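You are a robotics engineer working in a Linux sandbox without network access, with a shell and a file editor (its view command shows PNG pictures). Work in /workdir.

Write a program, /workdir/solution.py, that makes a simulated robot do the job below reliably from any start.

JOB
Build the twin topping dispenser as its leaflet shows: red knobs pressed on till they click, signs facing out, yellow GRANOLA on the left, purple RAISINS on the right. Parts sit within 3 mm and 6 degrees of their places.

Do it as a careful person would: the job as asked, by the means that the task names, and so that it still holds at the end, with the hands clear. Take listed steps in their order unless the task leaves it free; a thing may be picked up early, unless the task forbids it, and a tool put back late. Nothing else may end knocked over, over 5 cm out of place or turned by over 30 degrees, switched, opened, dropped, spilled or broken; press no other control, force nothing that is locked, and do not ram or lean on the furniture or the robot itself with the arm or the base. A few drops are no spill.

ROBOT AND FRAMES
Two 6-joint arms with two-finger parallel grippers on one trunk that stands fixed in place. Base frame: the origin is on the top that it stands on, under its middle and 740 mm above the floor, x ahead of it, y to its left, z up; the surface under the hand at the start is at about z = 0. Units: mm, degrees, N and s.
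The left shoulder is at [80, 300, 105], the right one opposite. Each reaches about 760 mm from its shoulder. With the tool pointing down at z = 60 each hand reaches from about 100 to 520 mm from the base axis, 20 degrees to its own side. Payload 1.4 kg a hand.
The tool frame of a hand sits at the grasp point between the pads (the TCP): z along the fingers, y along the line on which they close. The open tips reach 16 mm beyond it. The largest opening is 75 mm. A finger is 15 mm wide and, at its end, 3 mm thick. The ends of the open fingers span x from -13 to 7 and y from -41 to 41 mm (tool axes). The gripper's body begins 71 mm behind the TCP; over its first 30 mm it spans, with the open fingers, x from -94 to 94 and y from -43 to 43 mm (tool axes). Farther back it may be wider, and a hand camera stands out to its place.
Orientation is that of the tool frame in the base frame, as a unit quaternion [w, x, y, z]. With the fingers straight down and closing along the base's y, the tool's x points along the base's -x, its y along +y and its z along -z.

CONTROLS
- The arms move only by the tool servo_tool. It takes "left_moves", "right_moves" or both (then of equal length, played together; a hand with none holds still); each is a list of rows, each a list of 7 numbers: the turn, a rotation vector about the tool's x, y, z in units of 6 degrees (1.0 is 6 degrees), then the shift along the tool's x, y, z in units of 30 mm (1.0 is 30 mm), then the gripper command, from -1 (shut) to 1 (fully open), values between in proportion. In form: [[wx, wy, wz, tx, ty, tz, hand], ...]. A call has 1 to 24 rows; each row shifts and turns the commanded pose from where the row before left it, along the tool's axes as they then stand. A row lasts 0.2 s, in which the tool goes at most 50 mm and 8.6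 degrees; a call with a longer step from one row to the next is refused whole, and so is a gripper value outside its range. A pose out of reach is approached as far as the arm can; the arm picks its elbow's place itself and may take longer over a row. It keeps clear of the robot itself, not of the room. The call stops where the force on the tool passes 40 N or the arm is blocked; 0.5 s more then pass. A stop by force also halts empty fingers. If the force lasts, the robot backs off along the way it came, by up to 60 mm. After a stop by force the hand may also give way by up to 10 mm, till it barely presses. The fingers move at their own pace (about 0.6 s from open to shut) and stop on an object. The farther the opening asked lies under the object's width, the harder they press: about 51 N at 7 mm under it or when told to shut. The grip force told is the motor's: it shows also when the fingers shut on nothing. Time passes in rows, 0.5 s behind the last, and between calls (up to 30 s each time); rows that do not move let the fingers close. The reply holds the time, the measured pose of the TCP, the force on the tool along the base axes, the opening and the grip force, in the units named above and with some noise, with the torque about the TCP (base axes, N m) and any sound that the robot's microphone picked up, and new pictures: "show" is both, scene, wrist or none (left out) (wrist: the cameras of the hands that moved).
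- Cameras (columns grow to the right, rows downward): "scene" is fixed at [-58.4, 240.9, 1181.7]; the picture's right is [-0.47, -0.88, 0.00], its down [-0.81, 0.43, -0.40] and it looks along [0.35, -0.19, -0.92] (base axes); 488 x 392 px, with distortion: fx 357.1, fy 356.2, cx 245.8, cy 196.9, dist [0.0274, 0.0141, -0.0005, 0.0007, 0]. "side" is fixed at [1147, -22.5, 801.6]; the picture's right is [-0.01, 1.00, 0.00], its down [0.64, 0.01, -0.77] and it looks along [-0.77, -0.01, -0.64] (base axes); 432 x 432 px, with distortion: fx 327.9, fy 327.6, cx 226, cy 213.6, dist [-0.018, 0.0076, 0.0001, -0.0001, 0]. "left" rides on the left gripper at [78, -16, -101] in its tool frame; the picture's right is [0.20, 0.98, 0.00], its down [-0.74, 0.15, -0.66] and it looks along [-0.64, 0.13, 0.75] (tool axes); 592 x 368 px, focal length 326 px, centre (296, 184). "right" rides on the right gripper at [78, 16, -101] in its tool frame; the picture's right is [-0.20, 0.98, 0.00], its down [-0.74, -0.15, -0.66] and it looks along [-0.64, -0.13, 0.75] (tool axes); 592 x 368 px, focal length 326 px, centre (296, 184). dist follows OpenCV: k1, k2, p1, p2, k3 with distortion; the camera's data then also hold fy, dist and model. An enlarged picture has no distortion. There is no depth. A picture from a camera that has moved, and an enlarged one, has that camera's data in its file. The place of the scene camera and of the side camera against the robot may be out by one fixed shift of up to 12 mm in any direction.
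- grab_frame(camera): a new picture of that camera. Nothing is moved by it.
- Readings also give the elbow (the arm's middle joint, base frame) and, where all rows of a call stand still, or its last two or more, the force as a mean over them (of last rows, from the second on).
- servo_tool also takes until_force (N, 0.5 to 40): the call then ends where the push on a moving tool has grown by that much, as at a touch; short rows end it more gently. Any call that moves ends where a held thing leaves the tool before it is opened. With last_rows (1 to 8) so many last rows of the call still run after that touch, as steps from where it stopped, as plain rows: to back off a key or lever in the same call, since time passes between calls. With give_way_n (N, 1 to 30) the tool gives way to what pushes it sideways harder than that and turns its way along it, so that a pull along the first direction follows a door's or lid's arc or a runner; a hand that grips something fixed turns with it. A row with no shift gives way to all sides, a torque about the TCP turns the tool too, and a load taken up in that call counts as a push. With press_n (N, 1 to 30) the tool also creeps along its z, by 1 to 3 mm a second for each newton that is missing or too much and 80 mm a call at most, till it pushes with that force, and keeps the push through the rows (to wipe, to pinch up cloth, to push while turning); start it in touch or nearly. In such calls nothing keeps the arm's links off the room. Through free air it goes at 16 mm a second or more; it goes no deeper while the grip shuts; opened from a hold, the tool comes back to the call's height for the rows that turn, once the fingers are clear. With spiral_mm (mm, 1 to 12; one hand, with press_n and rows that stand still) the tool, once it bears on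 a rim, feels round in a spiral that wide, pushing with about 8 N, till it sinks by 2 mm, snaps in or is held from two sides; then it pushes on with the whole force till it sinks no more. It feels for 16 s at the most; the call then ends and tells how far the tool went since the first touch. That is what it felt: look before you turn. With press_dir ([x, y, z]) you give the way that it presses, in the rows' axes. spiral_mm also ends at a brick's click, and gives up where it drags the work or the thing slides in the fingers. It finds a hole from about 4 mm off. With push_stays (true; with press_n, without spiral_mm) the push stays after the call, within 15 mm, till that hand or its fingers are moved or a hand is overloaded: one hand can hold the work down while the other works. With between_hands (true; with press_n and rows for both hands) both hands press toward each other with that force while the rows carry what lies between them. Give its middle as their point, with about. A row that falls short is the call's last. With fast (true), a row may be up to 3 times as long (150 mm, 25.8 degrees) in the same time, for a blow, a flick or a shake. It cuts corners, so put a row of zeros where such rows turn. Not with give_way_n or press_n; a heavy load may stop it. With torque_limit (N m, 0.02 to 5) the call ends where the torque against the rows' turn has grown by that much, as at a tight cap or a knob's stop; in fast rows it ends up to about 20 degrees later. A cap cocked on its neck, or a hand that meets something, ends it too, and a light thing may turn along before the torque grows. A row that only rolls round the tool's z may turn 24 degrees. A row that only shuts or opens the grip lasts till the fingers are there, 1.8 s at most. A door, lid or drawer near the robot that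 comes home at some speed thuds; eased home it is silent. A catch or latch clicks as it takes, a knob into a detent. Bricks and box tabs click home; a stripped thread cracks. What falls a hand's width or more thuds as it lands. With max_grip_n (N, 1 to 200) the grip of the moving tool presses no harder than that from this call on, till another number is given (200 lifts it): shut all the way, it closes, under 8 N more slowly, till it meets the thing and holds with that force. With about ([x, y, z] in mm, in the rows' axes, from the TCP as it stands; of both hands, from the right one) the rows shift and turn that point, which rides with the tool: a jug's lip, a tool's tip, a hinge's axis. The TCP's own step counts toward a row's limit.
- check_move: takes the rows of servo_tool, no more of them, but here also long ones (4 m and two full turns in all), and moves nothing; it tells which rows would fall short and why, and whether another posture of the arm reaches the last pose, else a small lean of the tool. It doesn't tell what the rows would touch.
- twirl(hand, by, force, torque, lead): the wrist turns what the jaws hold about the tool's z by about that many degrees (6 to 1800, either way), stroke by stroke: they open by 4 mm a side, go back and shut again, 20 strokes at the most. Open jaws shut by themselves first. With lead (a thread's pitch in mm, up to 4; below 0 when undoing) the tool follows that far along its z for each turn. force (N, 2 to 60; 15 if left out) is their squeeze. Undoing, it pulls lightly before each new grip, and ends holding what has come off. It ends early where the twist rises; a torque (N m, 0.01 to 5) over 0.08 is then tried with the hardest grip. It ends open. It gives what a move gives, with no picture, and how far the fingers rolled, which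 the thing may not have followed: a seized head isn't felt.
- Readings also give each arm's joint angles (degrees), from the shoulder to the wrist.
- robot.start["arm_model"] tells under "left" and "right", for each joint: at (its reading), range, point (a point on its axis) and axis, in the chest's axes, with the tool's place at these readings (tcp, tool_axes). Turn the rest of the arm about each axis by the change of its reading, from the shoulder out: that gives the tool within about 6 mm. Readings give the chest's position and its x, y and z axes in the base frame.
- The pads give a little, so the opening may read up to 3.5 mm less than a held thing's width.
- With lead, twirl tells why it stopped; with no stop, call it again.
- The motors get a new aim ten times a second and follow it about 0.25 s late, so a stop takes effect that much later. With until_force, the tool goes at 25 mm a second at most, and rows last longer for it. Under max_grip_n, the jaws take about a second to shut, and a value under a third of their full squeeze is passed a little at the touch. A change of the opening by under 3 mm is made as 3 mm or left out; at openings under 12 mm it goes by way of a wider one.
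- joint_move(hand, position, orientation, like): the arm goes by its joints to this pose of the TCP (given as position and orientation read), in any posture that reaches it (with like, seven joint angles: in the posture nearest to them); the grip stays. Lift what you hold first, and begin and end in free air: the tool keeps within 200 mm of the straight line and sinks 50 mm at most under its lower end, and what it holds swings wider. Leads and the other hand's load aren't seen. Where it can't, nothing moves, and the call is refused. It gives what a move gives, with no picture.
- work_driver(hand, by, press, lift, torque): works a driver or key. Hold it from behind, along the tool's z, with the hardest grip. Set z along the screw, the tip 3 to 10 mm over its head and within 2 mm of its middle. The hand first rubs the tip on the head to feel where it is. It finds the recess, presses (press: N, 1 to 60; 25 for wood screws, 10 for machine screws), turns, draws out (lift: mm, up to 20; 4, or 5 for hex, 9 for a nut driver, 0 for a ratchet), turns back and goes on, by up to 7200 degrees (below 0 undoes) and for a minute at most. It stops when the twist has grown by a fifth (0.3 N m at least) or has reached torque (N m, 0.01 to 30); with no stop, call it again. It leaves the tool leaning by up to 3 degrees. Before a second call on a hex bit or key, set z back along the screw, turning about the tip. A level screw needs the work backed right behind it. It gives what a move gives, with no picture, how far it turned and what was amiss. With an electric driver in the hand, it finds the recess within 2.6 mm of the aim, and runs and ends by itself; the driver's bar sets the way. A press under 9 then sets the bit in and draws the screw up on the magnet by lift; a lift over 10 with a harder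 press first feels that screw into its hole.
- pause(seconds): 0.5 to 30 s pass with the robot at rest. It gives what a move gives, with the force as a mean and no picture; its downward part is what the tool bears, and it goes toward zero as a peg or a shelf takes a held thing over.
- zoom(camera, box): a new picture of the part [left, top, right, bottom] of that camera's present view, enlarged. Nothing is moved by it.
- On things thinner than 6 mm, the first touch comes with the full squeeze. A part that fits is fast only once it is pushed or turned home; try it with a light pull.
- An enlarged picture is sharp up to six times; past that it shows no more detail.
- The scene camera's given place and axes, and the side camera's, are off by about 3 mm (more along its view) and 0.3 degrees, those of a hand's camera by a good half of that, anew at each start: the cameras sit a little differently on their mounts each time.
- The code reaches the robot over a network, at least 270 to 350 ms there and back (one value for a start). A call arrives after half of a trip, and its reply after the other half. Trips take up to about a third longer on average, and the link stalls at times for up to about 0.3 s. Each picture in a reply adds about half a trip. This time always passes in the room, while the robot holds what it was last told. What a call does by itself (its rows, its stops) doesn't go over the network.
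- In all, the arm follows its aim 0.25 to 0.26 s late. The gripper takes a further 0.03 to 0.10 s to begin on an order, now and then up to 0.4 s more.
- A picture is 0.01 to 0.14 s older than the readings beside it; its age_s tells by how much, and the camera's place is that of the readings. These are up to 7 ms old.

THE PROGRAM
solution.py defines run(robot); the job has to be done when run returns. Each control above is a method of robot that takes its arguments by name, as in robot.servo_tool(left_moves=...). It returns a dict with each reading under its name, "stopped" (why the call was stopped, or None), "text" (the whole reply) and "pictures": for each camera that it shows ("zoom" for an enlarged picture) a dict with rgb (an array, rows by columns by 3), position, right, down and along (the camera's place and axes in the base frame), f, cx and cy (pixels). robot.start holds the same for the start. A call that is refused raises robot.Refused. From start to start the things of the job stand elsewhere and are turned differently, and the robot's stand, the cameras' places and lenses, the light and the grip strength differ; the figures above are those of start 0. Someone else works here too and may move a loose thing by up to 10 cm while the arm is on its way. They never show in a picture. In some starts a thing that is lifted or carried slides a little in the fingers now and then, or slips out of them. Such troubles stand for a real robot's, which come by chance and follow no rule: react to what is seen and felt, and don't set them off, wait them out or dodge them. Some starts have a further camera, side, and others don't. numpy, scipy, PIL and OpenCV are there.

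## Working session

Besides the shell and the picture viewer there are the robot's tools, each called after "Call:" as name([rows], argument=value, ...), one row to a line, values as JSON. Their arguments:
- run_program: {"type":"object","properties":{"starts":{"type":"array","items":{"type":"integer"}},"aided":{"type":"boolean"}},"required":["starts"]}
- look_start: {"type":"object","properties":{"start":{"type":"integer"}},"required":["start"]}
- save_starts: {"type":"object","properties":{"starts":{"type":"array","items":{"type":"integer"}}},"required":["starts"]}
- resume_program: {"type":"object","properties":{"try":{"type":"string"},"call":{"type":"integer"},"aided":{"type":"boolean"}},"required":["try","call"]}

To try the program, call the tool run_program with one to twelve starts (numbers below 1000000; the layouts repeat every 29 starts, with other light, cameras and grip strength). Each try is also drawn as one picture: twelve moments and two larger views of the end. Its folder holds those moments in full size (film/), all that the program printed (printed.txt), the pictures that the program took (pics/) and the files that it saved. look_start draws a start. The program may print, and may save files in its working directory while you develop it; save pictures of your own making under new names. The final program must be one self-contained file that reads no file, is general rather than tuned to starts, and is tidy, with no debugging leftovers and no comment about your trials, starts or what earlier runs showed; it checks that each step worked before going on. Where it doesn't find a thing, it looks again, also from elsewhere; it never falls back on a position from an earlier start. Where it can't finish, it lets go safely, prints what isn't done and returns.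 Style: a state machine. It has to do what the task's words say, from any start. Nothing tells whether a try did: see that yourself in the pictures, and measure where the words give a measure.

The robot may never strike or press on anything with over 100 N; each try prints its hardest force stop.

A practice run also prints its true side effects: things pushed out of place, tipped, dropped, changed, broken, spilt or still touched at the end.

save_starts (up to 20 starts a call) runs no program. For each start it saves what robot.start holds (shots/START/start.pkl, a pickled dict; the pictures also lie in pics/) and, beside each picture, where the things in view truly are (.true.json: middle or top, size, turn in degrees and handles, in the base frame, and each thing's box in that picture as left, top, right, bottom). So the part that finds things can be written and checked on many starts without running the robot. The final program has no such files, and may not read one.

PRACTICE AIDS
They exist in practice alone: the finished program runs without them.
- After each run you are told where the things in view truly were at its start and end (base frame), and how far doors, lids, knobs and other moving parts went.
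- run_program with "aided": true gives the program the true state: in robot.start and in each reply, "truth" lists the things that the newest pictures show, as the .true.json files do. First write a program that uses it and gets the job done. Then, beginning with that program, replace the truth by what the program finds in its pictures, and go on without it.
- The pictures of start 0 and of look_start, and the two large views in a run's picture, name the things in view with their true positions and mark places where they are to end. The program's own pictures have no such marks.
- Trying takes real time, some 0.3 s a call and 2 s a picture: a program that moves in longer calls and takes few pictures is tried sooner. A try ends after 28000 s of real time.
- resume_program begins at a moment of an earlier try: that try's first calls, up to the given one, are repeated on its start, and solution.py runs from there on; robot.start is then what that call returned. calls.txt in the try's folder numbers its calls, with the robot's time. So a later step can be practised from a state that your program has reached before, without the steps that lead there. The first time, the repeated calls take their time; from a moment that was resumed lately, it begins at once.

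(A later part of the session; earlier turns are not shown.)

```bash
cd /workdir; cat src/j_job.py | head -400
```

```text
# ---------------------------------------------------------------- the job

ASIDE = np.array([135.0, 12, 35, 10, 0, 0])
HOME = np.array([60.0, -15, 68, 55, 0, 0])
CRAMPED, PATIENCE, MISHAPS = 14.0, 160, 16
LETTERED, BLOCKED, BUTTED, WIGGLE = 2.2, 7.0, 2.8, 2.2
WALLWARD = 2.5 * Y
SWAY = 7 * turns(Z, 8)[:, :2, 0]
PROBES = ((0, 0), (0, 0), (1.1, 0.6), (-1.1, -0.6), (-1.1, 1.1), (1.1, -1.1), (2, 0), (-2, 0), (0, 2), (0, -2))
SKEWS = (0, 0, 0, 0, 2.5, -2.5, 0, 0, 4, -4)


def outward(arm, q):
    return q * (SIDE[arm.name], 1, 1, 1, 1, 1)


class Job:
    """The state machine: each state does one step, checks it and gives the state that comes next."""

    def __init__(self, robot):
        self.rig = Rig(robot)
        self.bench = Bench(self.rig)
        self.sight = Sight(self.bench)
        self.arms = list(self.rig.arms.values())
        self.state, self.move, self.station, self.hold = self.wake, None, None, None
        self.calibrated, self.stage, self.probes, self.most, self.idle, self.mishaps, self.fumbles = False, 0, 0, 0, 0, 0, 0
        self.blind_spots, self.reviews, self.misreads = [], 0, 0
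        self.presses, self.tugs, self.weight, self.snaps = 0, 0, 0, np.inf

    def step(self):
        placed = sum(t.station is not None for t in self.bench.things) if self.state == self.choose else 0
        if placed > self.most:
            self.most, self.idle, self.mishaps = placed, 0, 0
            self.bench.taboo, self.bench.daring = [], 0
        self.idle += 1
        if self.idle > PATIENCE or self.mishaps > MISHAPS:
            self.state = self.give_up
        if self.snapped and self.state != self.recover:
            self.state = self.leave_knob
        try:
            self.state = self.state()
        except Exception as setback:
            self.note(setback)
            self.state = self.recover

    def note(self, setback):
        print(f"{self.state.__name__}: {setback}")
        self.trouble, self.mishaps, self.fumbles = setback, self.mishaps + 1, self.fumbles + 1
        reaching = (self.approach, self.grasp, self.carry, self.set_down, self.line_up, self.insert, self.press, self.withdraw,
                    self.shove)
        if self.state in reaching and (self.mishaps > 2 or not isinstance(setback, Lost)):
            self.bench.taboo.append((self.move.arm, self.move.arm.goal))

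    @property
    def carrier(self):
        return next((arm for arm in self.arms if arm.load is not None), None)

    @property
    def snapped(self):
        return bool(self.carrier) and self.carrier.load.kind.name == "knob" and (self.rig.snaps > self.snaps or self.tugs > 1)

    # -------- ways of moving

    def other(self, arm):
        return self.rig.arms[OTHER[arm.name]]

    def make_way(self, arm, postures):
        """Send the other arm home if it stands where this one has to go."""
        other = self.other(arm)
        balls = arm.balls(np.array(postures), WIDEST).reshape(-1, 4)
        for retreat in (HOME, ASIDE):
            if ball_gaps(balls, other.balls(other.q, other.gap)).min() < 55:
                self.travel(other, outward(other, retreat))

    def set_opening(self, arm, opening):
        """Have the fingers go to an opening with the next move, leaving a tight spot first."""
        before, room = arm.opening, ROOMY
        for arm.opening in np.linspace(before, opening, 5)[1:]:
            room = min(room, self.bench.room(arm, arm.goal[None])[0])
        if opening != before and room < 8:
            arm.opening = before
            self.travel(arm, lifted(arm.goal, VIA_POSTURES[1], 1))
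        arm.opening = float(opening)

    def route(self, arm, goal):
        try:
            return self.bench.route(arm, goal)
        except Setback:
            other = self.other(arm)
            self.rig.move({other: self.bench.route(other, outward(other, HOME))})
            return self.bench.route(arm, goal)

    def travel(self, arm, goal):
        self.rig.move({arm: self.route(arm, goal)})

    def posture(self, arm, tool):
        q = arm.solve(tool)
        if leeway(q) < 0:
            raise Setback(f"the {arm.name} arm doesn't reach")
        return q

    def arrive(self, arm, tool, check):
        """Travel to a pose, stopping a hand's width short of it to check that nothing has moved."""
        path = np.vstack([arm.goal, paced(arm, [arm.goal, *self.route(arm, self.posture(arm, tool))], 10)])
        left = np.linalg.norm(arm.frames(path)[:, 6, :3, 3] - tool[:3, 3], axis=1)
        stop = max(np.flatnonzero(left > 110), default=0)
        if stop:
            self.rig.move({arm: path[1:stop + 1]})
            self.rig.settle(arm, 3, 1)
        before = {t: t.pose for t in self.bench.things if t is not arm.load}
        check()
        if any(apart(pose, t.pose)[0] > 8 or apart(pose, t.pose)[1] > 10 for t, pose in before.items()):
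            return False
        self.rig.move({arm: path[stop + 1:]}, 18)
        return True

    def watch(self, arm, postures, points):
        """Let the other arm look at the points from across this arm's own line of sight."""
        other = self.other(arm)
        own_line = unit((arm.frames(postures[-1])[6] @ arm.camera.local)[:3, 3] - points.mean(0))
        q = self.bench.vantage(other, points, 220, 720,
                               lambda lines: -2 * (lines @ own_line) ** 2 - 1.5 * np.abs(lines[:, 2] - 0.35), postures)[1]
        if norm(q - other.goal) > 0.1:
            self.travel(other, q)
        self.make_way(arm, postures)

    def face(self, points, near, far, liking):
        """Bring the camera of whichever free arm does it best before the points. Gives that arm."""
        options = [(*self.bench.vantage(arm, points, near, far, liking), arm) for arm in self.arms if arm.load is None]
        cost, q, arm = min(options, key=lambda option: option[0])
        if np.isfinite(cost):
            self.set_opening(arm, WIDEST)
            self.travel(arm, q)
        return arm

    # -------- finding the parts

    def wake(self):
        self.rig.move({arm: [lifted(arm.q, VIA_POSTURES[0], 1), outward(arm, HOME), outward(arm, ASIDE)] for arm in self.arms})
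        return self.survey

    def survey(self):
        """With the arms out of the way, find the things that are new or no longer where they were."""
        for arm in self.arms:
            goal = outward(arm, ASIDE if arm.load is None else HOME)
            if norm(arm.goal - goal) > 1:
                self.travel(arm, goal)
        points = table_points(40)
        view = self.sight.overview = self.rig.panorama("scene", np.vstack([points, points[points[:, 0] > 500] + 260 * Z]), 0.8)
        if self.bench.things:
            fit = self.sight.follow_stand(self.sight.fit([view]))
            fit.undo()
            for thing in fit.things[:]:
                least = 0.3 if thing.kind.holds or thing.kind.name == "stand" else PRESENT
                if thing.parent is None and fit.lacks(thing, 12, least * thing.kind.clarity):
                    self.sight.forget(thing)
        self.sight.find(view)
        self.sight.fit([view]).accept()
        self.sight.chart()
        hidden = points[~view.shows(points + 15 * Z) & (ball_gaps(np.c_[points, np.full(len(points), 25)], FURNITURE) > 0)]
        near = hidden[np.argsort(np.linalg.norm(hidden - (250, 0, 0), axis=1))]
        self.blind_spots = [t.middle * (1, 1, 0) for t in self.bench.lost] + list(near[:len(near) // 2]) + list(table_points(230))
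        if self.carrier and not self.carrier.load.carried:
            self.carrier.load = None
        if not self.calibrated:
            return self.calibrate
        if self.carrier:
            return self.carry if self.carrier.load in self.bench.things and self.fumbles < 3 else self.lay_aside
        return self.choose

    def search(self):
        """Look for what is missing from close by: where it was, where the scene camera is blind, and then all over."""
        if not self.blind_spots:
            self.sight.phantoms = []
            for thing in self.bench.lost:
                thing.handled = bool(thing.kind.holds)
            raise Setback(f"no {' and no '.join(self.sight.missing())} is to be seen")
        spot = self.blind_spots.pop(0)
        arm = self.face(spot + 45 * COMPASS + 15 * Z, 260, 480, lambda lines: 2 * lines[:, 2])
        view = self.rig.view(arm.name)
        self.sight.accept(self.sight.fit([view]))
        self.sight.find(view)
        self.sight.chart()
        spots = np.reshape(self.blind_spots, (-1, 3))
        seen = [k for k in unhidden(view, spots + 15 * Z, self.sight.hiders()) if norm(spots[k] - spot) < 130]
        self.blind_spots = list(np.delete(spots, seen, 0))
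        return self.choose

    def confirm(self):
        """Look from close by at a thing that so far was only seen from afar. One that fell may be in its seat."""
        thing = next(t for t in self.bench.things if not t.proven)
        if thing.station is not None:
            return self.examine(thing, np.zeros(3))
        arm = self.face(apply(thing.pose, thing.shape.skin), 150 + thing.shape.radius, 320 + 2 * thing.shape.radius,
                        lambda lines: -2 * np.abs(lines[:, 2] - 0.7))
        if thing.fell:
            self.sight.reconsider(thing, [self.rig.view(arm.name), *self.sight.far_views(thing, arm)])
        self.sight.look(thing, arm)
        if not self.sight.convinces(thing):
            raise Lost(thing)
        thing.proven = True
        for station in range(2) if thing.handled else ():
            seat = self.bench.seat(thing.kind, station)
            if max(apart(seat, thing.kind.twin(thing.pose, seat))) < 15:
                thing.ride_on(self.bench.stand, thing.pose)
                if thing.kind.name != "knob" or thing.fast:
                    thing.station, thing.unread, thing.proven = station, False, False
        return self.choose

    def read_signs(self):
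        """Tell the lettered face of each sign from the plain one, before the dispenser stands in the way."""
        sign = next(t for t in self.bench.things if t.unread)
        face = apply(sign.pose, np.array([(x, y, z) for x in (-18, 0, 18) for y in (-3, 3) for z in (16, 30)], float))
        arm = self.face(face, 130, 360, lambda lines: 8 * np.minimum(np.abs(lines @ sign.pose[:3, 1]), 0.65))
        self.sight.look(sign, arm)
        side, streaks = self.sight.lettering(arm.name, sign)
        if streaks is None:
            self.misreads += 1
            if self.misreads < 4:
                return self.choose
            print(f"the {sign.kind.name} sign can't be read; it is taken to face as it was left, or else toward the robot")
            side, streaks = -1 if sign.handled else -np.sign(sign.pose[:3, 1] @ (X - Z)), np.inf
        if (streaks > LETTERED) == (side > 0):
            sign.pose = sign.pose @ HALF_TURN
        sign.unread, self.misreads = False, 0
        return self.choose

    def calibrate(self):
        """Each arm learns where its hand truly is by looking at the things from postures that differ widely."""
        for arm in self.arms:
            near = sorted(self.bench.things, key=lambda t: norm(t.middle - arm.shoulder[:3, 3] - 250 * X))[:8]
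            point, done = np.mean([t.middle for t in near], axis=0), []
            postures, eyes = self.bench.viewpoints(arm, point, 300, 600)
            postures = postures[(eyes[:, 2] > 230) & (np.abs(postures[:, 0]) < 100)][:400]
            postures = postures[(self.bench.room(arm, postures) > 35) & (arm.balls(postures, WIDEST)[:, :-LINK_COUNT, 2].min(1) > 150)]
            for _ in range(8):
                spread = [np.linalg.norm(postures - q, axis=1) for q in done] or [-np.linalg.norm(postures - lifted(postures, VIA_POSTURES[0], 1) * (1, 1, 1, 1, 0, 0), axis=1)]
                best = np.argmax(np.min(spread, axis=0))
                self.travel(arm, postures[best])
                view = self.rig.view(arm.name)
                fit = self.sight.fit([view])
                if sum(fit.support[t] * fit.seen[t] for t in fit.things) > 0.3 * sum(fit.seen.values()) + 20:
                    self.sight.accept(fit)
                    done.append(postures[best])
                    for thing in [t for t in fit.things if fit.seen[t] > 15]:
                        self.sight.audit([view], thing)
                    self.sight.find(view)
                else:
                    fit.undo()
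                postures = np.delete(postures, best, 0)
                if len(done) == 4:
                    break
            self.travel(arm, outward(arm, HOME))
        for camera in self.rig.fixed:
            view = self.rig.view(camera, self.sight.middles() + 60 * Z)
            self.sight.fit([view]).accept()
        self.sight.chart()
        self.calibrated = True
        return self.choose

    # -------- bringing a part

    def open_seats(self):
        """The kinds and stations of the first step that isn't done."""
        for step in STEPS:
            seats = [(name, k) for k, name in enumerate(step) if not any(t.station == k for t in self.bench.all(name))]
            if seats:
                return seats
        return []

    def choose(self):
        self.bench.busy, self.fumbles = np.zeros((0, 3)), 0
        for thing in self.bench.things if self.bench.all("stand") else []:
            if thing.station is not None and thing.kind.name in ("pan", *BASES) and not self.sits(thing):
                return self.plan_shove(thing) if thing.kind.name == "pan" else self.examine(thing, np.zeros(3))
        seats = self.open_seats()
        if not seats and "stand" not in self.sight.missing():
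            return self.review
        needed = {"stand", *(name for name, _ in seats)} if not self.blind_spots else {*STOCK} - {"leaflet", "rack"}
        if needed & {*self.sight.missing()}:
            return self.search
        if not all(t.proven for t in self.bench.things):
            return self.confirm
        if any(t.unread for t in self.bench.things):
            return self.read_signs
        rescue = seats == [("hopper", 0), ("hopper", 1)] and plan_rescue(self.bench)
        if rescue:
            self.move, self.station = rescue, None
            return self.approach if self.permitted(taking=True) else self.choose
        moves = {(thing, station): plan_move(self.bench, thing, station)
                 for name, station in seats for thing in self.bench.all(name) if thing.station is None}

        def total(pair, foresee=False):
            """The cost of this move and of the one that is then left, for which the first part may be in the way."""
            later = [(t, s) for t, s in moves if t is not pair[0] and s != pair[1]]
            with self.bench.supposing(*pair):
                costs = [(plan_move(self.bench, *other) if foresee else moves[other]).cost for other in later]
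            return min(moves[pair].cost, 999) + 0.99 * min(costs + [99]) - 0.5 * pair[0].relays * (len(moves) > 1)

        totals = {}
        for pair in sorted(moves, key=total):
            if total(pair) < min(totals.values(), default=np.inf) - 2:
                totals[pair] = total(pair, foresee=True)
        thing, self.station = min(totals, key=totals.get)
        self.move = moves[thing, self.station]
        return self.begin(lambda: plan_move(self.bench, thing, self.station), self.approach, self.choose)

    def begin(self, plan, onward, again):
        """Go on with the planned move, or first with one that makes room for it. If there is none, the hands are let
        come nearer to the arms' own columns."""
        thing = self.move.thing
        if self.move.cost > CRAMPED:
            clearing = plan_clearing(self.bench, plan, self.move.cost, thing, self.station)
            if clearing:
                self.move, self.station, onward = clearing, None, self.approach
        if not np.isfinite(self.move.cost) and self.bench.daring < BERTH - 4:
            self.bench.daring += 4
            return again
        if not np.isfinite(self.move.cost) and thing.parent is self.bench.stand:
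            print(f"the {thing.kind.name} may not sit well, and no hand gets at it")
            thing.station, thing.stuck = self.station, True
            return again
        if not np.isfinite(self.move.cost):
            thing.proven, thing.fell = False, True
            raise Setback(f"no hand can bring the {thing.kind.name} to its place")
        return onward if self.permitted(onward == self.approach) else again

    def permitted(self, taking):
        move = self.move
        source = [moved(move.thing.pose, offset) @ move.hold for offset in LIFT[0, [0, -1]]]
        return self.allowed(self.way_tools(move.hold)) and (not taking or self.allowed(source))

    def way_tools(self, hold):
        return [self.place(offset) @ hold for offset in self.move.way]

    def allowed(self, tools):
        """Ask the robot about poses of the hand, and about some around the last; what it refuses is shunned."""
        arm, margin = self.move.arm, max(6 - len(self.bench.taboo) // 2, 0)
        postures = arm.solve(np.array([*tools, *(moved(tools[-1], margin * step) for step in (X, Y, -X, -Y, -Z))]))
        reached = postures[leeway(postures) > -9]
        self.make_way(arm, reached)
        if len(self.bench.taboo) > 16 or self.rig.allows(arm, reached, spare(self.move.width)):
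            return True
        self.bench.taboo.append((arm, postures[len(tools) - 1]))
        if len(self.bench.taboo) % 4 == 0:
            self.travel(arm, outward(arm, HOME))
        return False

    def approach(self):
        arm, thing = self.move.arm, self.move.thing
        tool = thing.pose @ self.move.hold
        self.make_way(arm, [self.posture(arm, tool)])
        self.set_opening(arm, spare(self.move.width))
        if not self.arrive(arm, stand_off(arm, tool), lambda: self.sight.look(thing, arm)):
            return self.choose
        self.rig.settle(arm, 2, 1)
        self.sight.look(thing, arm)
        way, angle = apart(tool, thing.pose @ self.move.hold)
        return self.grasp if way < 10 and angle < 10 else self.choose

    def grasp(self):
        arm, thing, hold = self.move.arm, self.move.thing, self.move.hold
        tool, thing.handled = thing.pose @ hold, True
        self.rig.line(arm, moved(tool, 16 * backward(tool)))
        self.rig.line(arm, tool)
        self.rig.settle(arm, 1.0, 1)
        if arm.lag() > 5:
            raise Setback("the fingers met something")
        self.rig.settle(arm, 1.0, 1)
        self.rig.grip(arm, 0)
        miss = twist(shift(-PAD) @ inv(arm.hand.pose) @ thing.pose @ hold @ shift(PAD)) * (0, 1, 0, 1, 0, 1)
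        gap = arm.gap
        if gap < 0.5 or not -4 < gap + 1.5 - self.move.width < 6.5:
            self.rig.grip(arm, spare(max(gap, self.move.width)))
            raise Setback(f"the fingers shut to {gap} mm")
        self.move.width = max(self.move.width, gap + 1.5)
        arm.load, lift = thing, LIFT[0, 0] if thing.parent is None else self.bench.stand.pose[:3, :3] @ thing.kind.ways[0, -3]
        thing.station, thing.stuck, thing.passed = None, False, False
        thing.ride_on(arm.hand, arm.hand.pose @ shift(PAD) @ untwist(miss) @ shift(-PAD) @ inv(hold))
        self.sight.unsettle(thing)
        self.rig.line(arm, moved(tool, lift))
        return self.carry

    def check_load(self, afar=False):
        arm = self.carrier
        if abs(arm.gap + 1.5 - self.move.width) > 7:
            raise Lost(arm.load)
        before = arm.load.local
        self.sight.look(arm.load, arm, afar)
        if apart(before, arm.load.local)[1] > 60:
            raise Setback(f"the {arm.load.kind.name} is held the other way round")

    def place(self, offset):
        """Where the carried part is to be at an offset of its way."""
        site = self.move.target
        if site.station is None:
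            return moved(site.pose @ self.move.twin, offset)
        return moved(self.bench.seat(site.thing.kind, site.station) @ self.move.twin, self.bench.stand.pose[:3, :3] @ offset)
```

```bash
cd /workdir; cat src/j_job.py | tail -n +401
```

```text
    def tool_at(self, offset):
        return self.place(offset) @ inv(self.move.thing.local)

    def carry(self):
        arm, thing = self.carrier, self.carrier.load
        self.check_load()
        base = self.bench.base_of(thing.kind, self.station) if thing.kind.base in BASES else None
        if (thing.kind.name, self.station) not in self.open_seats() or base and not self.sits(base):
            self.station = None
        move = plan_move(self.bench, thing, self.station, arm, self.move.width, self.move.cost + 3)
        if not np.isfinite(move.cost):
            return self.lay_aside
        self.move = move
        if not self.allowed(self.way_tools(inv(thing.local))):
            return self.carry
        self.stage, self.probes, self.tugs, self.snaps = 0, 0, 0, self.rig.snaps
        postures, seated = [self.posture(arm, self.tool_at(offset)) for offset in self.move.way[:-2]], self.move.target.station is not None
        if seated:
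            self.watch(arm, postures, apply(self.place(self.move.way[-3]), thing.shape.skin))
        else:
            self.make_way(arm, postures)
        way, angle = apart(thing.pose, self.place(self.move.way[-3]))
        if seated and way < 15 and angle < 15:
            self.stage = len(self.move.way) - 3
        elif not self.arrive(arm, self.tool_at(self.move.way[0]), self.check_load):
            return self.carry
        return self.line_up if seated else self.set_down

    def let_go(self, parent, pose):
        arm, thing, out = self.move.arm, self.move.thing, self.move.target.out
        arm.load, thing.station, self.snaps = None, self.move.target.station, np.inf
        thing.ride_on(parent, pose)
        self.sight.unsettle(thing)
        self.rig.grip(arm, spare(self.move.width, True))
        self.rig.line(arm, stand_off(arm, arm.frames(arm.goal)[6], out))

    def set_down(self):
        arm, thing = self.move.arm, self.move.thing
        self.rig.settle(arm, 1.5, 2)
        self.check_load()
        self.rig.line(arm, self.tool_at(np.zeros(3)))
        self.rig.settle(arm, 1.0, 1)
        pose = self.place(np.zeros(3))
        thing.relays, thing.tumbled = thing.relays + 1, thing.tumbled and pose[2, 2] < 0.9
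        self.let_go(None, moved(pose, (thing.pose - pose)[:3, 3] * (1, 1, 0)))
        self.sight.look(thing, arm)
        return self.choose

    def lose(self, arm):
        thing, arm.load = arm.load, None
        thing.ride_on(None, thing.pose)
        self.sight.forget(thing)

    def lay_aside(self):
        """Put down a part that can't be put in as it is held, and find it anew."""
        arm = self.carrier
        tool = plan_drop(self.bench, arm)
        try:
            self.travel(arm, self.posture(arm, moved(tool, STAND_OFF * Z)))
            self.rig.line(arm, tool)
        except Setback:
            if apart(arm.hand.pose, tool)[0] > 90:
                raise
            arm.goal, arm.jolted, tool = arm.q, False, arm.hand.pose
        self.lose(arm)
        self.rig.grip(arm, spare(arm.gap))
        self.rig.line(arm, stand_off(arm, tool))
        return self.survey

    # -------- putting it in

    def miss(self, offset):
        """How far the leading end of the carried part is off an offset of its way, as a share of its play."""
        thing = self.move.thing
        place = thing.kind.twin(self.place(offset), thing.pose)
        error = apply(thing.pose, thing.kind.lead) - apply(place, thing.kind.lead)
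        error = np.abs(error @ self.bench.stand.pose[:3, :3]).max(0)
        return max((error / thing.kind.play).max(), apart(thing.pose, place)[1] / 3)

    def shortfall(self, offset):
        return (self.move.thing.pose - self.place(offset))[:3, 3] @ self.move.target.out

    def line_up(self):
        """Go to the next point of the way and correct by sight, most closely at the last one before the seat."""
        arm, thing, way = self.move.arm, self.move.thing, self.move.way
        last, offset = self.stage == len(way) - 3, way[self.stage]
        if last:
            offset = offset + self.aside()
        for within in (0.55, 0.65, 0.75, 0.85, 1.0, 1.1, 1.2, 1.5, 1.8) if last else (3, 3, 3, 4, 4):
            self.rig.line(arm, self.tool_at(offset))
            if arm.stray() > BLOCKED and self.stage:
                return self.withdraw
            self.rig.settle(arm, within * min(thing.kind.play), 2)
            self.check_load(afar=True)
            self.check_base()
            if self.miss(offset) < within:
                self.stage += not last
                return self.insert if last else self.line_up
        raise Setback(f"the {thing.kind.name} doesn't come into line")

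    def check_base(self, nudged=False):
        """Make sure that the part on which the carried one is to sit is still in its own seat."""
        base = self.bench.base_of(self.move.thing.kind, self.station)
        if base and base.kind.name in BASES and (nudged or not base.proven):
            base.pose = base.kind.twin(self.bench.seat(base.kind, base.station), base.pose)
            self.sight.unsettle(base)
            self.sight.look(base, self.move.arm, afar=True)
            base.proven = True
            if not nudged and not self.sits(base):
                raise Setback(f"the {base.kind.name} seems out of its seat")

    def aside(self):
        """After a miss, the part is tried a little off the line that the pictures give."""
        u, v = PROBES[self.probes]
        name = self.move.thing.kind.name
        return 0.8 * u * X if name in SIGNS else u * X + v * (Z if name == "knob" else Y)

    def insert(self):
        """Go just inside the base part, and on if nothing holds the part back. A sign slides down the hopper's wall,
        and a pan is wiggled, so that it drops between its rails."""
        arm, name, way = self.move.arm, self.move.thing.kind.name, self.move.way
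        inside = way[-2] + self.aside()
        if name in SIGNS:
            inside = inside + WALLWARD * min(1 + self.probes, 2)
            self.rig.line(arm, self.tool_at(inside + way[-3] - way[-2]), 6)
        self.rig.line(arm, self.tool_at(inside), 6)
        self.rig.settle(arm, 1.2, 1)
        if name in SIGNS:
            self.check_base(nudged=True)
        elif self.shortfall(inside) > 1.8:
            self.check_load(afar=True)
        if self.shortfall(inside) > BUTTED or name == "knob" and arm.lag() > BUTTED:
            return self.withdraw
        for side in (WIGGLE, -WIGGLE) if name == "pan" else ():
            self.rig.line(arm, self.tool_at(way[-2] + side * X - Z), 6)
        self.rig.line(arm, self.tool_at(way[-1]), 6)
        self.rig.settle(arm, 1.2, 3 if name in ("pan", "knob") else int(name not in SIGNS))
        if name == "knob":
            return self.withdraw if arm.lag() > 1.3 * BUTTED else self.brace
        return self.release

    def brace(self):
        """Hold the stand down with the free hand, if that gets there."""
        arm, other = self.move.arm, self.other(self.move.arm)
        self.set_opening(other, 0)
        self.hold, self.weight = None, 0
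        for tool, tip, force in itertools.islice(plan_brace(self.bench, arm, arm.goal, self.station), 6):
            q = other.solve(tool)
            if not self.rig.allows(other, np.array([q, q - force * other.bend(q, tip)[:, 2]]), 0):
                continue
            try:
                route = self.bench.route(other, self.posture(other, moved(tool, STAND_OFF * Z)))
            except Setback:
                continue
            self.rig.move({other: route})
            self.rig.settle(other, 2, 1)
            self.sight.look(self.bench.stand, other)
            self.rig.line(other, moved(tool, -2 * Z))
            self.hold = Push(other, tip)
            for share in (0.3, 0.7, 1):
                self.weight = share * force if self.rig.bear(self.hold, -share * force * Z) else self.weight
            break
        return self.press

    def press(self):
        """Push the knob harder and harder, swaying the push, till it snaps. The push slants down, which keeps the
        housing in its seat, and more so if nothing holds the stand; it is flattened where the robot won't go so low."""
        arm, knob, axes = self.move.arm, self.move.thing, self.bench.stand.pose[:3, :3]
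        push, start = Push(arm, apply(knob.pose, (6 + 5 * (self.presses % 3)) * Z)), self.shortfall(np.zeros(3))
        thrusts = [unit(axes @ (THRUST * (1, 1, slant))) for slant in (1.5, 1.2, 1, 0.85)[2 * (self.weight > 10):]]
        sways = [*SWAY / (1 + self.presses % 3) @ [axes[:, 0], cross(axes[:, 0], thrusts[0])], np.zeros(3)]
        with contextlib.suppress(Setback):
            for force in np.arange(6, 43, 2.8):
                if not any(self.rig.bear(push, force * thrust, sways if force > 18 else ()) for thrust in thrusts) \
                        or self.snapped or norm(arm.force) > min(26 + 3 * self.presses, 34) or self.shortfall(np.zeros(3)) < start - 16:
                    break
        self.rig.relax(push)
        if self.hold:
            self.rig.relax(self.hold)
            self.rig.line(self.hold.arm, moved(self.hold.arm.frames(self.hold.rest)[6], STAND_OFF * Z))
        self.sight.unsettle(self.bench.stand)
        self.presses += 1
        return self.leave_knob if self.snapped else self.try_knob

    def try_knob(self):
        """A snap may go unheard: a knob that stands a light pull twice, with a new press between, is fast.
        One that comes off is lined up anew."""
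        arm, way = self.move.arm, self.move.way
        self.check_load(afar=True)
        self.rig.line(arm, self.tool_at(way[self.stage]), slack=40)
        if arm.lag() > BLOCKED:
            self.tugs += 1
            self.rig.line(arm, self.tool_at(way[-1]))
            return self.leave_knob if self.snapped else self.brace
        self.tugs = 0
        if self.presses % 3 == 0:
            raise Setback("the knob doesn't snap")
        return self.carry

    def leave_knob(self):
        """A knob that has snapped is never taken again, for its wheel would come with it."""
        with contextlib.suppress(Setback):
            self.sight.look(self.move.thing, self.move.arm, afar=True)
            self.rig.line(self.move.arm, self.tool_at(np.zeros(3)))
        self.presses, self.tugs, self.move.thing.fast = 0, 0, True
        self.let_go(self.bench.stand, self.place(np.zeros(3)))
        return self.choose

    def withdraw(self):
        """Take the part back, to try it a little aside, and a sign also turned a little."""
        arm, way = self.move.arm, self.move.way
        if self.shortfall(way[self.stage]) > 2 and self.stage:
            self.stage -= 1
        arm.trim = 0.5 * arm.trim
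        self.rig.line(arm, self.tool_at(way[self.stage]))
        if self.move.thing.kind.name in SIGNS:
            self.check_base(nudged=True)
        self.probes += 1
        if self.probes == len(PROBES):
            raise Setback(f"the {self.move.thing.kind.name} doesn't go in")
        if self.move.thing.kind.name in SIGNS:
            self.move.twin = turn(Z, SKEWS[self.probes] - SKEWS[self.probes - 1]) @ self.move.twin
        return self.line_up

    def release(self):
        thing, stand = self.move.thing, self.bench.stand
        place = moved(self.bench.seat(thing.kind, self.station), stand.pose[:3, :3] @ np.minimum(self.move.way[-1], 0))
        self.let_go(stand, thing.kind.twin(place, thing.pose))
        return self.inspect

    def seat_error(self, thing):
        seat = self.bench.seat(thing.kind, thing.station)
        return twist(inv(seat) @ thing.kind.twin(thing.pose, seat))

    def perching(self, thing):
        """How much a pan looks like riding on a rail or on its stop: 1 if it fully does."""
        return max(self.seat_error(thing)[5] / 3, norm(self.seat_error(thing)[:2]) / 4.3) * (thing.kind.name == "pan")

    def sits(self, thing):
        """Whether a part is seen in its seat. One that has passed a close look is given the benefit of a poorer one."""
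        error = self.seat_error(thing)
        way, angle, most = norm(error[3:]), norm(error[:3]), 3.6 if thing.passed and thing.kind.name != "pan" else 2.6
        return thing.stuck or (way < 7 and angle < 9 if thing.kind.name in SIGNS else way < most and angle < 4.5)

    def inspect(self):
        """Look whether the part sits; if that isn't plain, look again from another side."""
        arm, thing = self.move.arm, self.move.thing
        thing.proven = False
        if self.sight.look(thing, arm, afar=True).evidence(thing) < 12 or not self.sits(thing) or self.perching(thing) > 0.33:
            return self.examine(thing, unit(arm.camera.pose[:3, 3] - thing.middle))
        return self.judge(thing)

    def examine(self, thing, own_line):
        arm = self.face(apply(thing.pose, thing.shape.skin), 180, 450,
                        lambda lines: -2 * (lines @ own_line) ** 2 - 1.5 * np.abs(lines[:, 2] - 0.35))
        self.sight.unsettle(thing)
        self.sight.look(thing, arm, afar=True)
        return self.judge(thing)

    def judge(self, thing):
        """A part that doesn't sit is taken up again, but a pan that lies in its rails is pushed home."""
        perched, askew = self.perching(thing) > 0.6, np.abs(self.seat_error(thing)[2:4]).max() > 2.5
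        thing.proven, thing.passed = True, self.sits(thing) and not perched
        if not thing.passed and (thing.kind.name != "pan" or perched or askew):
            thing.station = None
        return self.choose

    def plan_shove(self, pan):
        def plan():
            return plan_push(self.bench, pan, pan.station, -self.seat_error(pan)[4])

        self.move, self.station = plan(), pan.station
        return self.begin(plan, self.shove, self.choose)

    def shove(self):
        arm, pan, way = self.move.arm, self.move.thing, self.move.way
        tools = self.way_tools(self.move.hold)
        self.make_way(arm, [self.posture(arm, tools[1])])
        self.set_opening(arm, NARROWEST)
        if not self.arrive(arm, tools[0], lambda: self.sight.look(pan, arm)):
            return self.choose
        self.rig.settle(arm, 1.5, 2)
        self.sight.look(pan, arm)
        for offset in (way[1], way[-1] + 3 * Y):
            self.rig.line(arm, self.place(offset) @ self.move.hold, 6)
            self.rig.settle(arm, 1.5, 3)
        pan.pose = self.place(np.zeros(3))
        self.sight.unsettle(pan)
        for offset in (way[1], way[0]):
            self.rig.line(arm, self.place(offset) @ self.move.hold)
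        return self.inspect

    # -------- setbacks and the end

    def back_off(self, arm):
        """Stop pressing on whatever holds the arm back, and come away from it: back along the trail, or else upward."""
        if arm.load is None and arm.gap > arm.opening + 1:
            arm.opening = float(spare(arm.gap))
        trail, tool = np.array([*arm.trail, arm.q]), arm.frames(arm.q)[6]
        places = arm.reading_at(trail)[:, :3, 3]
        nearest = np.argmin(np.linalg.norm(places[:-1] - places[-1], axis=1)) if arm.trail else 0
        back = trail[nearest::-1]
        way = np.cumsum(np.linalg.norm(np.diff(places[nearest::-1], axis=0, prepend=places[-1:]), axis=1))
        free = self.bench.room(arm, back) > 6
        ways = [back[:np.argmax(np.r_[(way > least) & free | (way > 55 + least), True]) + 1] for least in (15, 45)] \
            + [arm.solve(moved(tool, 40 * out)[None]) for out in (Z, backward(tool))] + [[lifted(arm.q, VIA_POSTURES[1], 0.3)]]
        for way in [w for w in ways if np.isfinite(w).all()]:
            arm.goal, arm.trim = arm.q, np.zeros(6)
            try:
                self.rig.grip(arm, arm.opening)
                self.rig.move({arm: way}, CREEP, slack=25)
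                break
            except Setback as setback:
                print(f"back_off: {setback}")
        arm.jolted = False

    def recover(self):
        arm, carrier = self.move.arm if self.move else None, self.carrier
        if carrier and carrier.gap < 1:
            self.lose(carrier)
        elif self.snapped or carrier and self.tugs:
            return self.leave_knob
        elif isinstance(self.trouble, Lost):
            self.sight.forget(self.trouble.thing)
        for each in self.arms:
            each.trim = np.zeros(6)
            if each.jolted or each is arm and self.bench.room(each, each.q[None])[0] < 6:
                self.back_off(each)
        return self.survey

    def review(self):
        """Look over the parts that could have been nudged since they were put in."""
        self.reviews += 1
        for (names, near), station in itertools.product(((("hopper", "cover"), 300), (("pan",), 220)), range(2)):
            parts = [t for t in self.bench.things if t.station == station and t.kind.name in names]
            front = -self.bench.stand.pose[:3, 1]
            arm = self.face(np.vstack([apply(t.pose, t.shape.skin[:12]) for t in parts]), near, near + 320,
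                            lambda lines: 2 * lines @ unit(front + 0.5 * Z))
            for thing in parts:
                self.sight.look(thing, arm, afar=True)
                if not self.sits(thing) and self.reviews < 3:
                    self.move, self.station = None, station
                    return self.examine(thing, unit(arm.camera.pose[:3, 3] - thing.middle))
        return self.finish

    def give_up(self):
        seats = self.open_seats()
        print(f"not done: {', '.join(name for name, _ in seats)} and the steps that follow" if seats else "not checked to the end")
        for step in [self.lay_aside] * bool(self.carrier) + [self.finish]:
            try:
                step()
            except Exception as setback:
                self.note(setback)

    def finish(self):
        for arm in self.arms:
            self.travel(arm, outward(arm, HOME))


def run(robot):
    job = Job(robot)
    while job.state:
        job.step()
```

```bash
cd /workdir; sed -n 1,290p src/h_plan.py
```

```text
# ---------------------------------------------------------------- room, routes and holds

ROOMY, BERTH = 45.0, 14.0
CLUTTER_HEIGHT = 170.0
STAND_OFF = 28.0
LIFT = np.array(downward((20, 10, 5)), float)
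VIA_POSTURES = np.array([(-10, 85, 60), (-15, 68, 55), (-25, 55, 45), (10, 55, 55), (-45, 92, 75)], float)


def ball_gaps(balls, others):
    """For each ball, the gap to the nearest of the other balls."""
    a, b = balls[..., :3], others[..., :3]
    square = (a ** 2).sum(-1)[..., None] - 2 * a @ np.swapaxes(b, -1, -2) + (b ** 2).sum(-1)[..., None, :]
    return (np.sqrt(np.maximum(square, 0)) - others[..., None, :, 3]).min(-1) - balls[..., 3]


def thing_gaps(balls, things):
    """For each ball, the gap to the nearest of the things, up to ROOMY."""
    rows = balls.reshape(-1, 4)
    gap, size = np.full(len(rows), ROOMY), (rows[:, :3] ** 2).sum(1)
    for thing in things:
        middle = thing.middle
        near = np.flatnonzero(size - 2 * rows[:, :3] @ middle + middle @ middle < (thing.shape.radius + ROOMY + rows[:, 3]) ** 2)
        if len(near):
            distance = thing.shape.distance(apply(inv(thing.pose), rows[near, :3]))
            gap[near] = np.minimum(gap[near], distance - rows[near, 3])
    return gap.reshape(balls.shape[:-1])


def skin_balls(shape):
    return np.c_[shape.skin, np.zeros(len(shape.skin))]


def backward(tools, out=Z):
    """The direction in which an open hand comes away from a hold."""
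    return unit(out - tools[..., :3, 2])


def stand_off(arm, tool, out=Z):
    """The pose of an open hand that has come away from a hold, as far as the arm lets it."""
    tools = np.array([moved(tool, way * backward(tool, out)) for way in np.linspace(STAND_OFF, 12, 5)])
    return tools[np.argmax(np.minimum(leeway(arm.solve(tools)), 0.5))]


def lifted(q, via, share):
    """Postures with the shoulder, elbow and wrist bent by a share toward those of a via."""
    return q + share * np.isin(range(6), (1, 2, 3)) * (np.r_[0, via, 0, 0] - q)


def spare(width, letting_go=False):
    """The opening with which a hand comes to or leaves a thing of this width."""
    return np.clip(width + (9 if letting_go else 18), NARROWEST, WIDEST)


class Chart:
    """Where the scene camera has seen bare table, and where something unknown of up to CLUTTER_HEIGHT."""

    LOW, CELL, SIZE = np.array([-400.0, -1200.0]), 4.0, (400, 600)
    UNSEEN, BARE, TAKEN = range(3)

    def __init__(self, camera):
        self.camera, self.cells = camera, np.full(self.SIZE, self.UNSEEN, np.uint8)
        self.measure()

    def measure(self):
        taken = np.uint8(self.cells == self.TAKEN)
        bulky = cv2.morphologyEx(taken, cv2.MORPH_OPEN, cv2.getStructuringElement(cv2.MORPH_ELLIPSE, (11, 11)))
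        self.distances = {name: self.CELL * cv2.distanceTransform(np.uint8(free), cv2.DIST_L2, 3).clip(0, 999)
                          for name, free in dict(taken=taken == 0, bulky=bulky == 0, doubtful=self.cells == self.BARE).items()}

    def update(self, view, things):
        """What the robot hides in this view stays as it was."""
        own = np.zeros(view.sight.shape, np.uint8)
        for thing in things:
            outline = view.project(apply(thing.pose, thing.shape.hull))[0]
            cv2.fillConvexPoly(own, cv2.convexHull(outline.round().astype(np.int32)), 1)
        own, robot = cv2.dilate(own, np.ones((13, 13))), cv2.dilate(np.uint8(view.sight < 9999), np.ones((21, 21)))
        known = robot | own
        levels = cv2.GaussianBlur(view.levels(), (0, 0), 1.0)
        slope = np.hypot(cv2.Sobel(levels, -1, 1, 0), cv2.Sobel(levels, -1, 0, 1)).max(2) / 8
        marks, _ = ndimage.label((slope > max(2.2, 7 * view.grain())) & (known == 0))
        busy = cv2.dilate(np.uint8((np.bincount(marks.ravel()) > 25)[marks] & (marks > 0)), np.ones((7, 7)))
        areas, _ = ndimage.label((busy | known) == 0)
        rim = cv2.dilate(own, np.ones((5, 5))) > own
        touching = np.bincount(areas[rim], minlength=areas.max() + 1) > 20
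        blobs, _ = ndimage.label(~(touching[areas] & (areas > 0)) & (known == 0))
        hugging = np.bincount(blobs[rim], minlength=blobs.max() + 1)
        free = (np.bincount(blobs.ravel()) < 300 + 14 * hugging)[blobs] | (blobs == 0)
        seen = np.uint8(np.where(robot, self.UNSEEN, np.where(free, self.BARE, self.TAKEN)))
        grid = np.dstack([np.moveaxis(np.indices(self.SIZE), 0, -1) * self.CELL + self.LOW, np.zeros(self.SIZE)])
        cells = cv2.remap(seen, np.float32(view.project(grid)[0]), None, cv2.INTER_NEAREST, borderValue=self.TAKEN)
        self.cells = np.where(cells == self.UNSEEN, self.cells, cells)
        self.measure()

    def gaps(self, balls, what="taken"):
        """For each ball, how far it is at least from unknown things, from the bulky ones alone, or from all that is
        doubtful, unseen table included."""
        eye = self.camera.pose[:3, 3]
        scale = eye[2] / np.maximum(eye[2] - balls[..., 2], 100)
        shadow = eye[:2] + (balls[..., :2] - eye[:2]) * scale[..., None]
        i, j = np.moveaxis(np.clip((shadow - self.LOW) / self.CELL + 0.5, 0, np.subtract(self.SIZE, 1)).astype(int), -1, 0)
        aside = self.distances[what][i, j] / scale
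        if what != "doubtful":
            aside = np.maximum(aside, 130 - np.hypot(balls[..., 0] - 60, np.abs(balls[..., 1]) - 300))
        return np.maximum(aside, balls[..., 2] - CLUTTER_HEIGHT) - balls[..., 3]


class Bench:
    """What stands on the table, and how much room that leaves to the arms."""

    def __init__(self, rig):
        self.rig, self.kinds, self.things = rig, make_kinds(), []
        self.random, self.daring = np.random.default_rng(0), 0.0
        self.taboo, self.chart, self.lost, self.busy = [], Chart(rig.cameras["scene"]), [], np.zeros((0, 3))

    def all(self, name):
        return [t for t in self.things if t.kind.name == name]

    @property
    def stand(self):
        return self.all("stand")[0]

    def body_gaps(self, arm, balls):
        """For each posture, the gap between the arm and the rest of the robot, leaving out the other arm."""
        hand, links = balls[..., :-LINK_COUNT:2, :], balls[..., -LINK_COUNT:, :]
        keep_out = np.vstack([MAST, PLATES + (0, 0, 0, 4), COLUMNS + (0, 0, 0, BERTH - self.daring)])
        return np.min([ball_gaps(hand, keep_out).min(-1),
                       ball_gaps(hand, links[..., :len(LINK_BALLS[1]), :]).min(-1) + 3 + self.daring / 2,
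                       ball_gaps(links, MAST).min(-1) + 10], axis=0)

    def rooms(self, arm, q):
        """For each posture, the least gaps from the arm and its load to the things, to the body and to the other arm."""
        balls = arm.balls(q, arm.opening if arm.load is None else arm.gap)
        other = self.rig.arms[OTHER[arm.name]]
        if arm.load is not None:
            balls = np.concatenate([carry(arm.frames(q)[..., 6, :, :] @ arm.load.local, skin_balls(arm.load.shape)), balls], -2)
        return np.stack([self.table_gaps(arm, balls), self.body_gaps(arm, balls),
                         ball_gaps(balls[..., ::2, :], other.balls(other.q, other.gap)[::2]).min(-1) - 15], -1)

    def room(self, arm, q):
        return self.rooms(arm, q).min(-1)

    def table_gaps(self, arm, balls):
        """For each posture, the gap between an arm's balls and the table with all that stands on it. The shoulder
        hardly moves and needs less room."""
        gaps = np.minimum(thing_gaps(balls, [t for t in self.things if t is not arm.load]), balls[..., 2] - balls[..., 3])
        gaps[..., -LINK_COUNT] += 25
        return np.minimum(gaps, np.maximum(self.chart.gaps(balls) + 15, 12)).min(-1)

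    def shortfall(self, arm, corners, ends, margin):
        """By how much a way misses the margin, which may shrink toward the ends to the room that is there."""
        q = np.vstack([corners[0], paced(arm, corners, 20)])
        if leeway(q).min() < min(leeway(q[[0, -1]]).min(), 2) - 0.5:
            return np.inf
        way = np.cumsum(np.r_[0, np.linalg.norm(np.diff(arm.reading_at(q)[:, :3, 3], axis=0), axis=1)])[:, None]
        need = np.minimum(np.minimum(ends[0] + margin / 200 * way, ends[1] + margin / 200 * (way[-1] - way)) - 2, margin)
        return (need - self.rooms(arm, q)).max()

    def escape(self, arm, start, swing):
        """Grow a tree of small steps out of a tight spot till the way up, and outward by swing degrees, is free."""
        nodes, parents, needs, tried = [start], [0], [np.minimum(self.rooms(arm, start[None])[0] - 1.5, 14)], np.zeros(1)
        for _ in range(40):
            q = np.array(nodes)
            above = lifted(q, VIA_POSTURES[2], 1)
            above[:, 0] = np.clip(above[:, 0] + swing * SIDE[arm.name], -140, 140)
            worth = np.linalg.norm(q - above, axis=1) - 2 * np.min(needs, axis=1) + 6 * tried + self.random.normal(0, 2, len(q))
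            chosen = np.argsort(worth)[:8]
            k = chosen[0]
            if self.shortfall(arm, [q[k], above[k]], (needs[k] + 2, ROOMY), 14) <= 0:
                corners = [above[k]]
                while k:
                    corners.append(q[k])
                    k = parents[k]
                return corners[::-1]
            tried[chosen] += 1
            source = np.repeat(chosen, 10)
            step = self.random.normal(0, (1.6, 1.6, 2, 3.5, 3.5, 5), (len(source), 6)) + 2 * unit(above - q)[source]
            rooms = self.rooms(arm, q[source] + np.multiply.outer((0.5, 1), step))
            good = np.flatnonzero((rooms > np.array(needs)[source]).all((0, 2)) & (leeway(q[source] + step) > 1.5))
            nodes += list(q[source[good]] + step[good])
            parents += list(source[good])
            needs += [np.clip(rooms[1, i] - 5, needs[source[i]], 14) for i in good]
            tried = np.pad(tried, (0, len(good)))
        return [start]

    def arch(self, arm, start, goal, margin):
        """The corners of the shortest and, with a load, lowest way over the via postures that keeps the margin, or None."""
        ends, shares = self.rooms(arm, np.array([start, goal])), (0, 0.15, 0.3, 0.6, 1)
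        routes = [[start, goal]]
        for via, a, b in itertools.product(VIA_POSTURES, shares, shares):
            routes += [[start, *(lifted(q, via, share) for q, share in ((start, a), (goal, b)) if share), goal]] * bool(a + b)
        routes.sort(key=lambda corners: np.linalg.norm(np.diff(corners, axis=0), axis=1).sum()
                    + 0.3 * arm.reading_at(np.array(corners))[:, 2, 3].max() * (arm.load is not None))
        return next((corners[1:] for corners in routes if self.shortfall(arm, corners, ends, margin) <= 0), None)

    def route(self, arm, goal):
        """Corners in joint space that lead the arm to the goal with room to spare, climbing no higher than it must."""
        corners = self.arch(arm, arm.goal, goal, 26)
        if corners:
            return corners
        for swing in (0, 40):
            ways = [[q, *self.escape(arm, q, swing)] for q in (arm.goal, goal)]
            for share, margin in ((0, 22), (0.2, 22), (0.45, 22), (1, 11)):
                up, down = ([*way[:-1], way[-2] + share * (way[-1] - way[-2])] for way in ways)
                corners = self.arch(arm, up[-1], down[-1], margin)
                if corners:
                    return up[1:] + corners + down[-2::-1]
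        raise Setback(f"the {arm.name} arm finds no free way")

    def viewpoints(self, arm, point, near, far):
        """Postures from which the arm's camera has the point in its picture beyond the fingers, and its places."""
        q = self.random.uniform((-120, -60, 30, -20, -75, -110), (120, 75, 160, 88, 75, 110), (12000, 6))
        cameras = arm.frames(q)[:, 6] @ arm.camera.local
        eyes = cameras[:, :3, 3].copy()
        along, distance = unit(point - eyes), np.linalg.norm(point - eyes, axis=1)
        right = unit(cross(cameras[:, :3, 1], along))
        cameras[:, :3, :3] = np.stack([right, cross(along, right), along], -1)
        aims = np.array([turn(X, -15) @ turn(Y, a) for a in (-22, -11, 0, 11, 22)])
        q = arm.solve(cameras @ aims[np.arange(len(q)) % len(aims)] @ inv(arm.camera.local))
        good = (leeway(q) > 6) & (distance > near) & (distance < far) & (along[:, 2] < -0.05) & (eyes[:, 2] > 70)
        return q[good], eyes[good]

    def exposure(self, eye, points, balls, but):
        """How many of the points neither the things nor the balls keep from an eye."""
        points = points[~shadowed(eye, points, balls)]
        return (~obscured(eye, points, [t for t in self.things if t is not but])).sum()

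    def vantage(self, arm, points, near, far, liking, postures=None):
        """The cost of the best posture from which the arm's camera sees the points, and that posture. Liking rates
        the lines of sight; the other arm is to be left room for its postures."""
        other, point = self.rig.arms[OTHER[arm.name]], points.mean(0)
        busy = other.balls(np.array([other.goal] if postures is None else postures), other.gap)
        q, eyes = self.viewpoints(arm, point, near, far)
        frame, eye = point + 40 * np.vstack([np.eye(3), -np.eye(3)]), arm.camera.pose[:3, 3]
        covered = any(f.shape.hides(apply(inv(f.pose), eye), apply(inv(f.pose), frame)).any() for f in arm.fingers)
        if postures is not None and self.rig.sees(arm.name, frame) > 0.9 and not covered:
            q, eyes = np.vstack([q, arm.goal]), np.vstack([eyes, eye])
        way = np.linalg.norm(q - arm.goal, axis=1)
        cost = np.linalg.norm(eyes - point, axis=1) / far - liking(unit(eyes - point)) + np.minimum(way / 40, 0.6) + way / 400 \
            + np.maximum(150 - SIDE[arm.name] * eyes[:, 1], 0) / 200 * (postures is not None)
        screens = [t for t in self.things if t is not other.load and norm(t.middle - point) > 20]
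        index = np.argsort(cost + 2 * obscured(point, eyes, screens))[:500]
        index = index[ball_gaps(arm.balls(q[index], arm.gap)[:, ::3], busy.reshape(-1, 4)[::3]).min(1, initial=999) > 75][:200]
        room = self.room(arm, q[index])
        index = index[room > np.clip(room.max(initial=0) - 5, 18, 30)][:60]
        blockers = np.vstack([busy[-1], FURNITURE])
        costs = [cost[k] - 4 * self.exposure(eyes[k], points, blockers, other.load) / len(points) for k in index]
        return (min(costs), q[index[np.argmin(costs)]]) if costs else (np.inf, arm.goal)

    def base_of(self, kind, station):
        return next((base for base in self.all(kind.base) if base.station == station is not None), None)

    def seat(self, kind, station):
        """Where a part belongs, following the part that it sits on."""
        place, base = self.stand.pose @ shift(STATIONS[station], 0, 0), self.base_of(kind, station)
        if base is None:
            return place @ kind.seat
        own = base.kind.twin(base.pose, place @ base.kind.seat) @ inv(base.kind.seat)
        step = (apply(own, kind.seat[:3, 3]) - apply(place, kind.seat[:3, 3])) * ((0.5, 0.5, 1) if kind.name == "cover" else 1)
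        yaw = 0 if base.kind.name == "wheel" else yaw_of(inv(place) @ own)
        at = apply(place, kind.seat[:3, 3]) + step
        seat = place @ turn(Z, yaw) @ kind.seat
        return moved(seat, at - seat[:3, 3])

    @contextlib.contextmanager
    def supposing(self, thing, station):
        """For a while, take a part to be in its seat."""
        local, thing.pose = thing.local, self.seat(thing.kind, station)
        try:
            yield
        finally:
            thing.local = local

    def free_spots(self, thing, count=7):
        """Spots on the table, far apart, with room for the thing and a hand."""
        grid = np.array([(x, y, 25, 0) for x in range(100, 561, 20) for y in range(-640, 641, 20)], float)
        others = [t for t in self.things if t is not thing]
        size = 0.8 * thing.shape.radius + norm(thing.shape.middle[:2])
        gap = np.min([thing_gaps(grid + (0, 0, 0, size), others), ball_gaps(grid, FURNITURE) - size - 25,
                      self.chart.gaps(grid, "doubtful") - size - 10], axis=0)
        spots = []
        worth = np.where(gap > min(12, gap.max() - 1), gap, -999)
        worth -= np.maximum(200 - np.linalg.norm(grid[:, None, :2] - self.busy[:, :2], axis=2).min(1, initial=999), 0)
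        while len(spots) < count and worth.max() > -500:
            middle = 1 if len(spots) < 4 else 0.1
            spots.append(grid[np.argmax(worth - middle * 0.25 * np.abs(grid[:, 1]) - 0.1 * np.abs(grid[:, 0] - 300)), :2])
            worth[np.linalg.norm(grid[:, :2] - spots[-1], axis=1) < 90] = -999
        return spots
```

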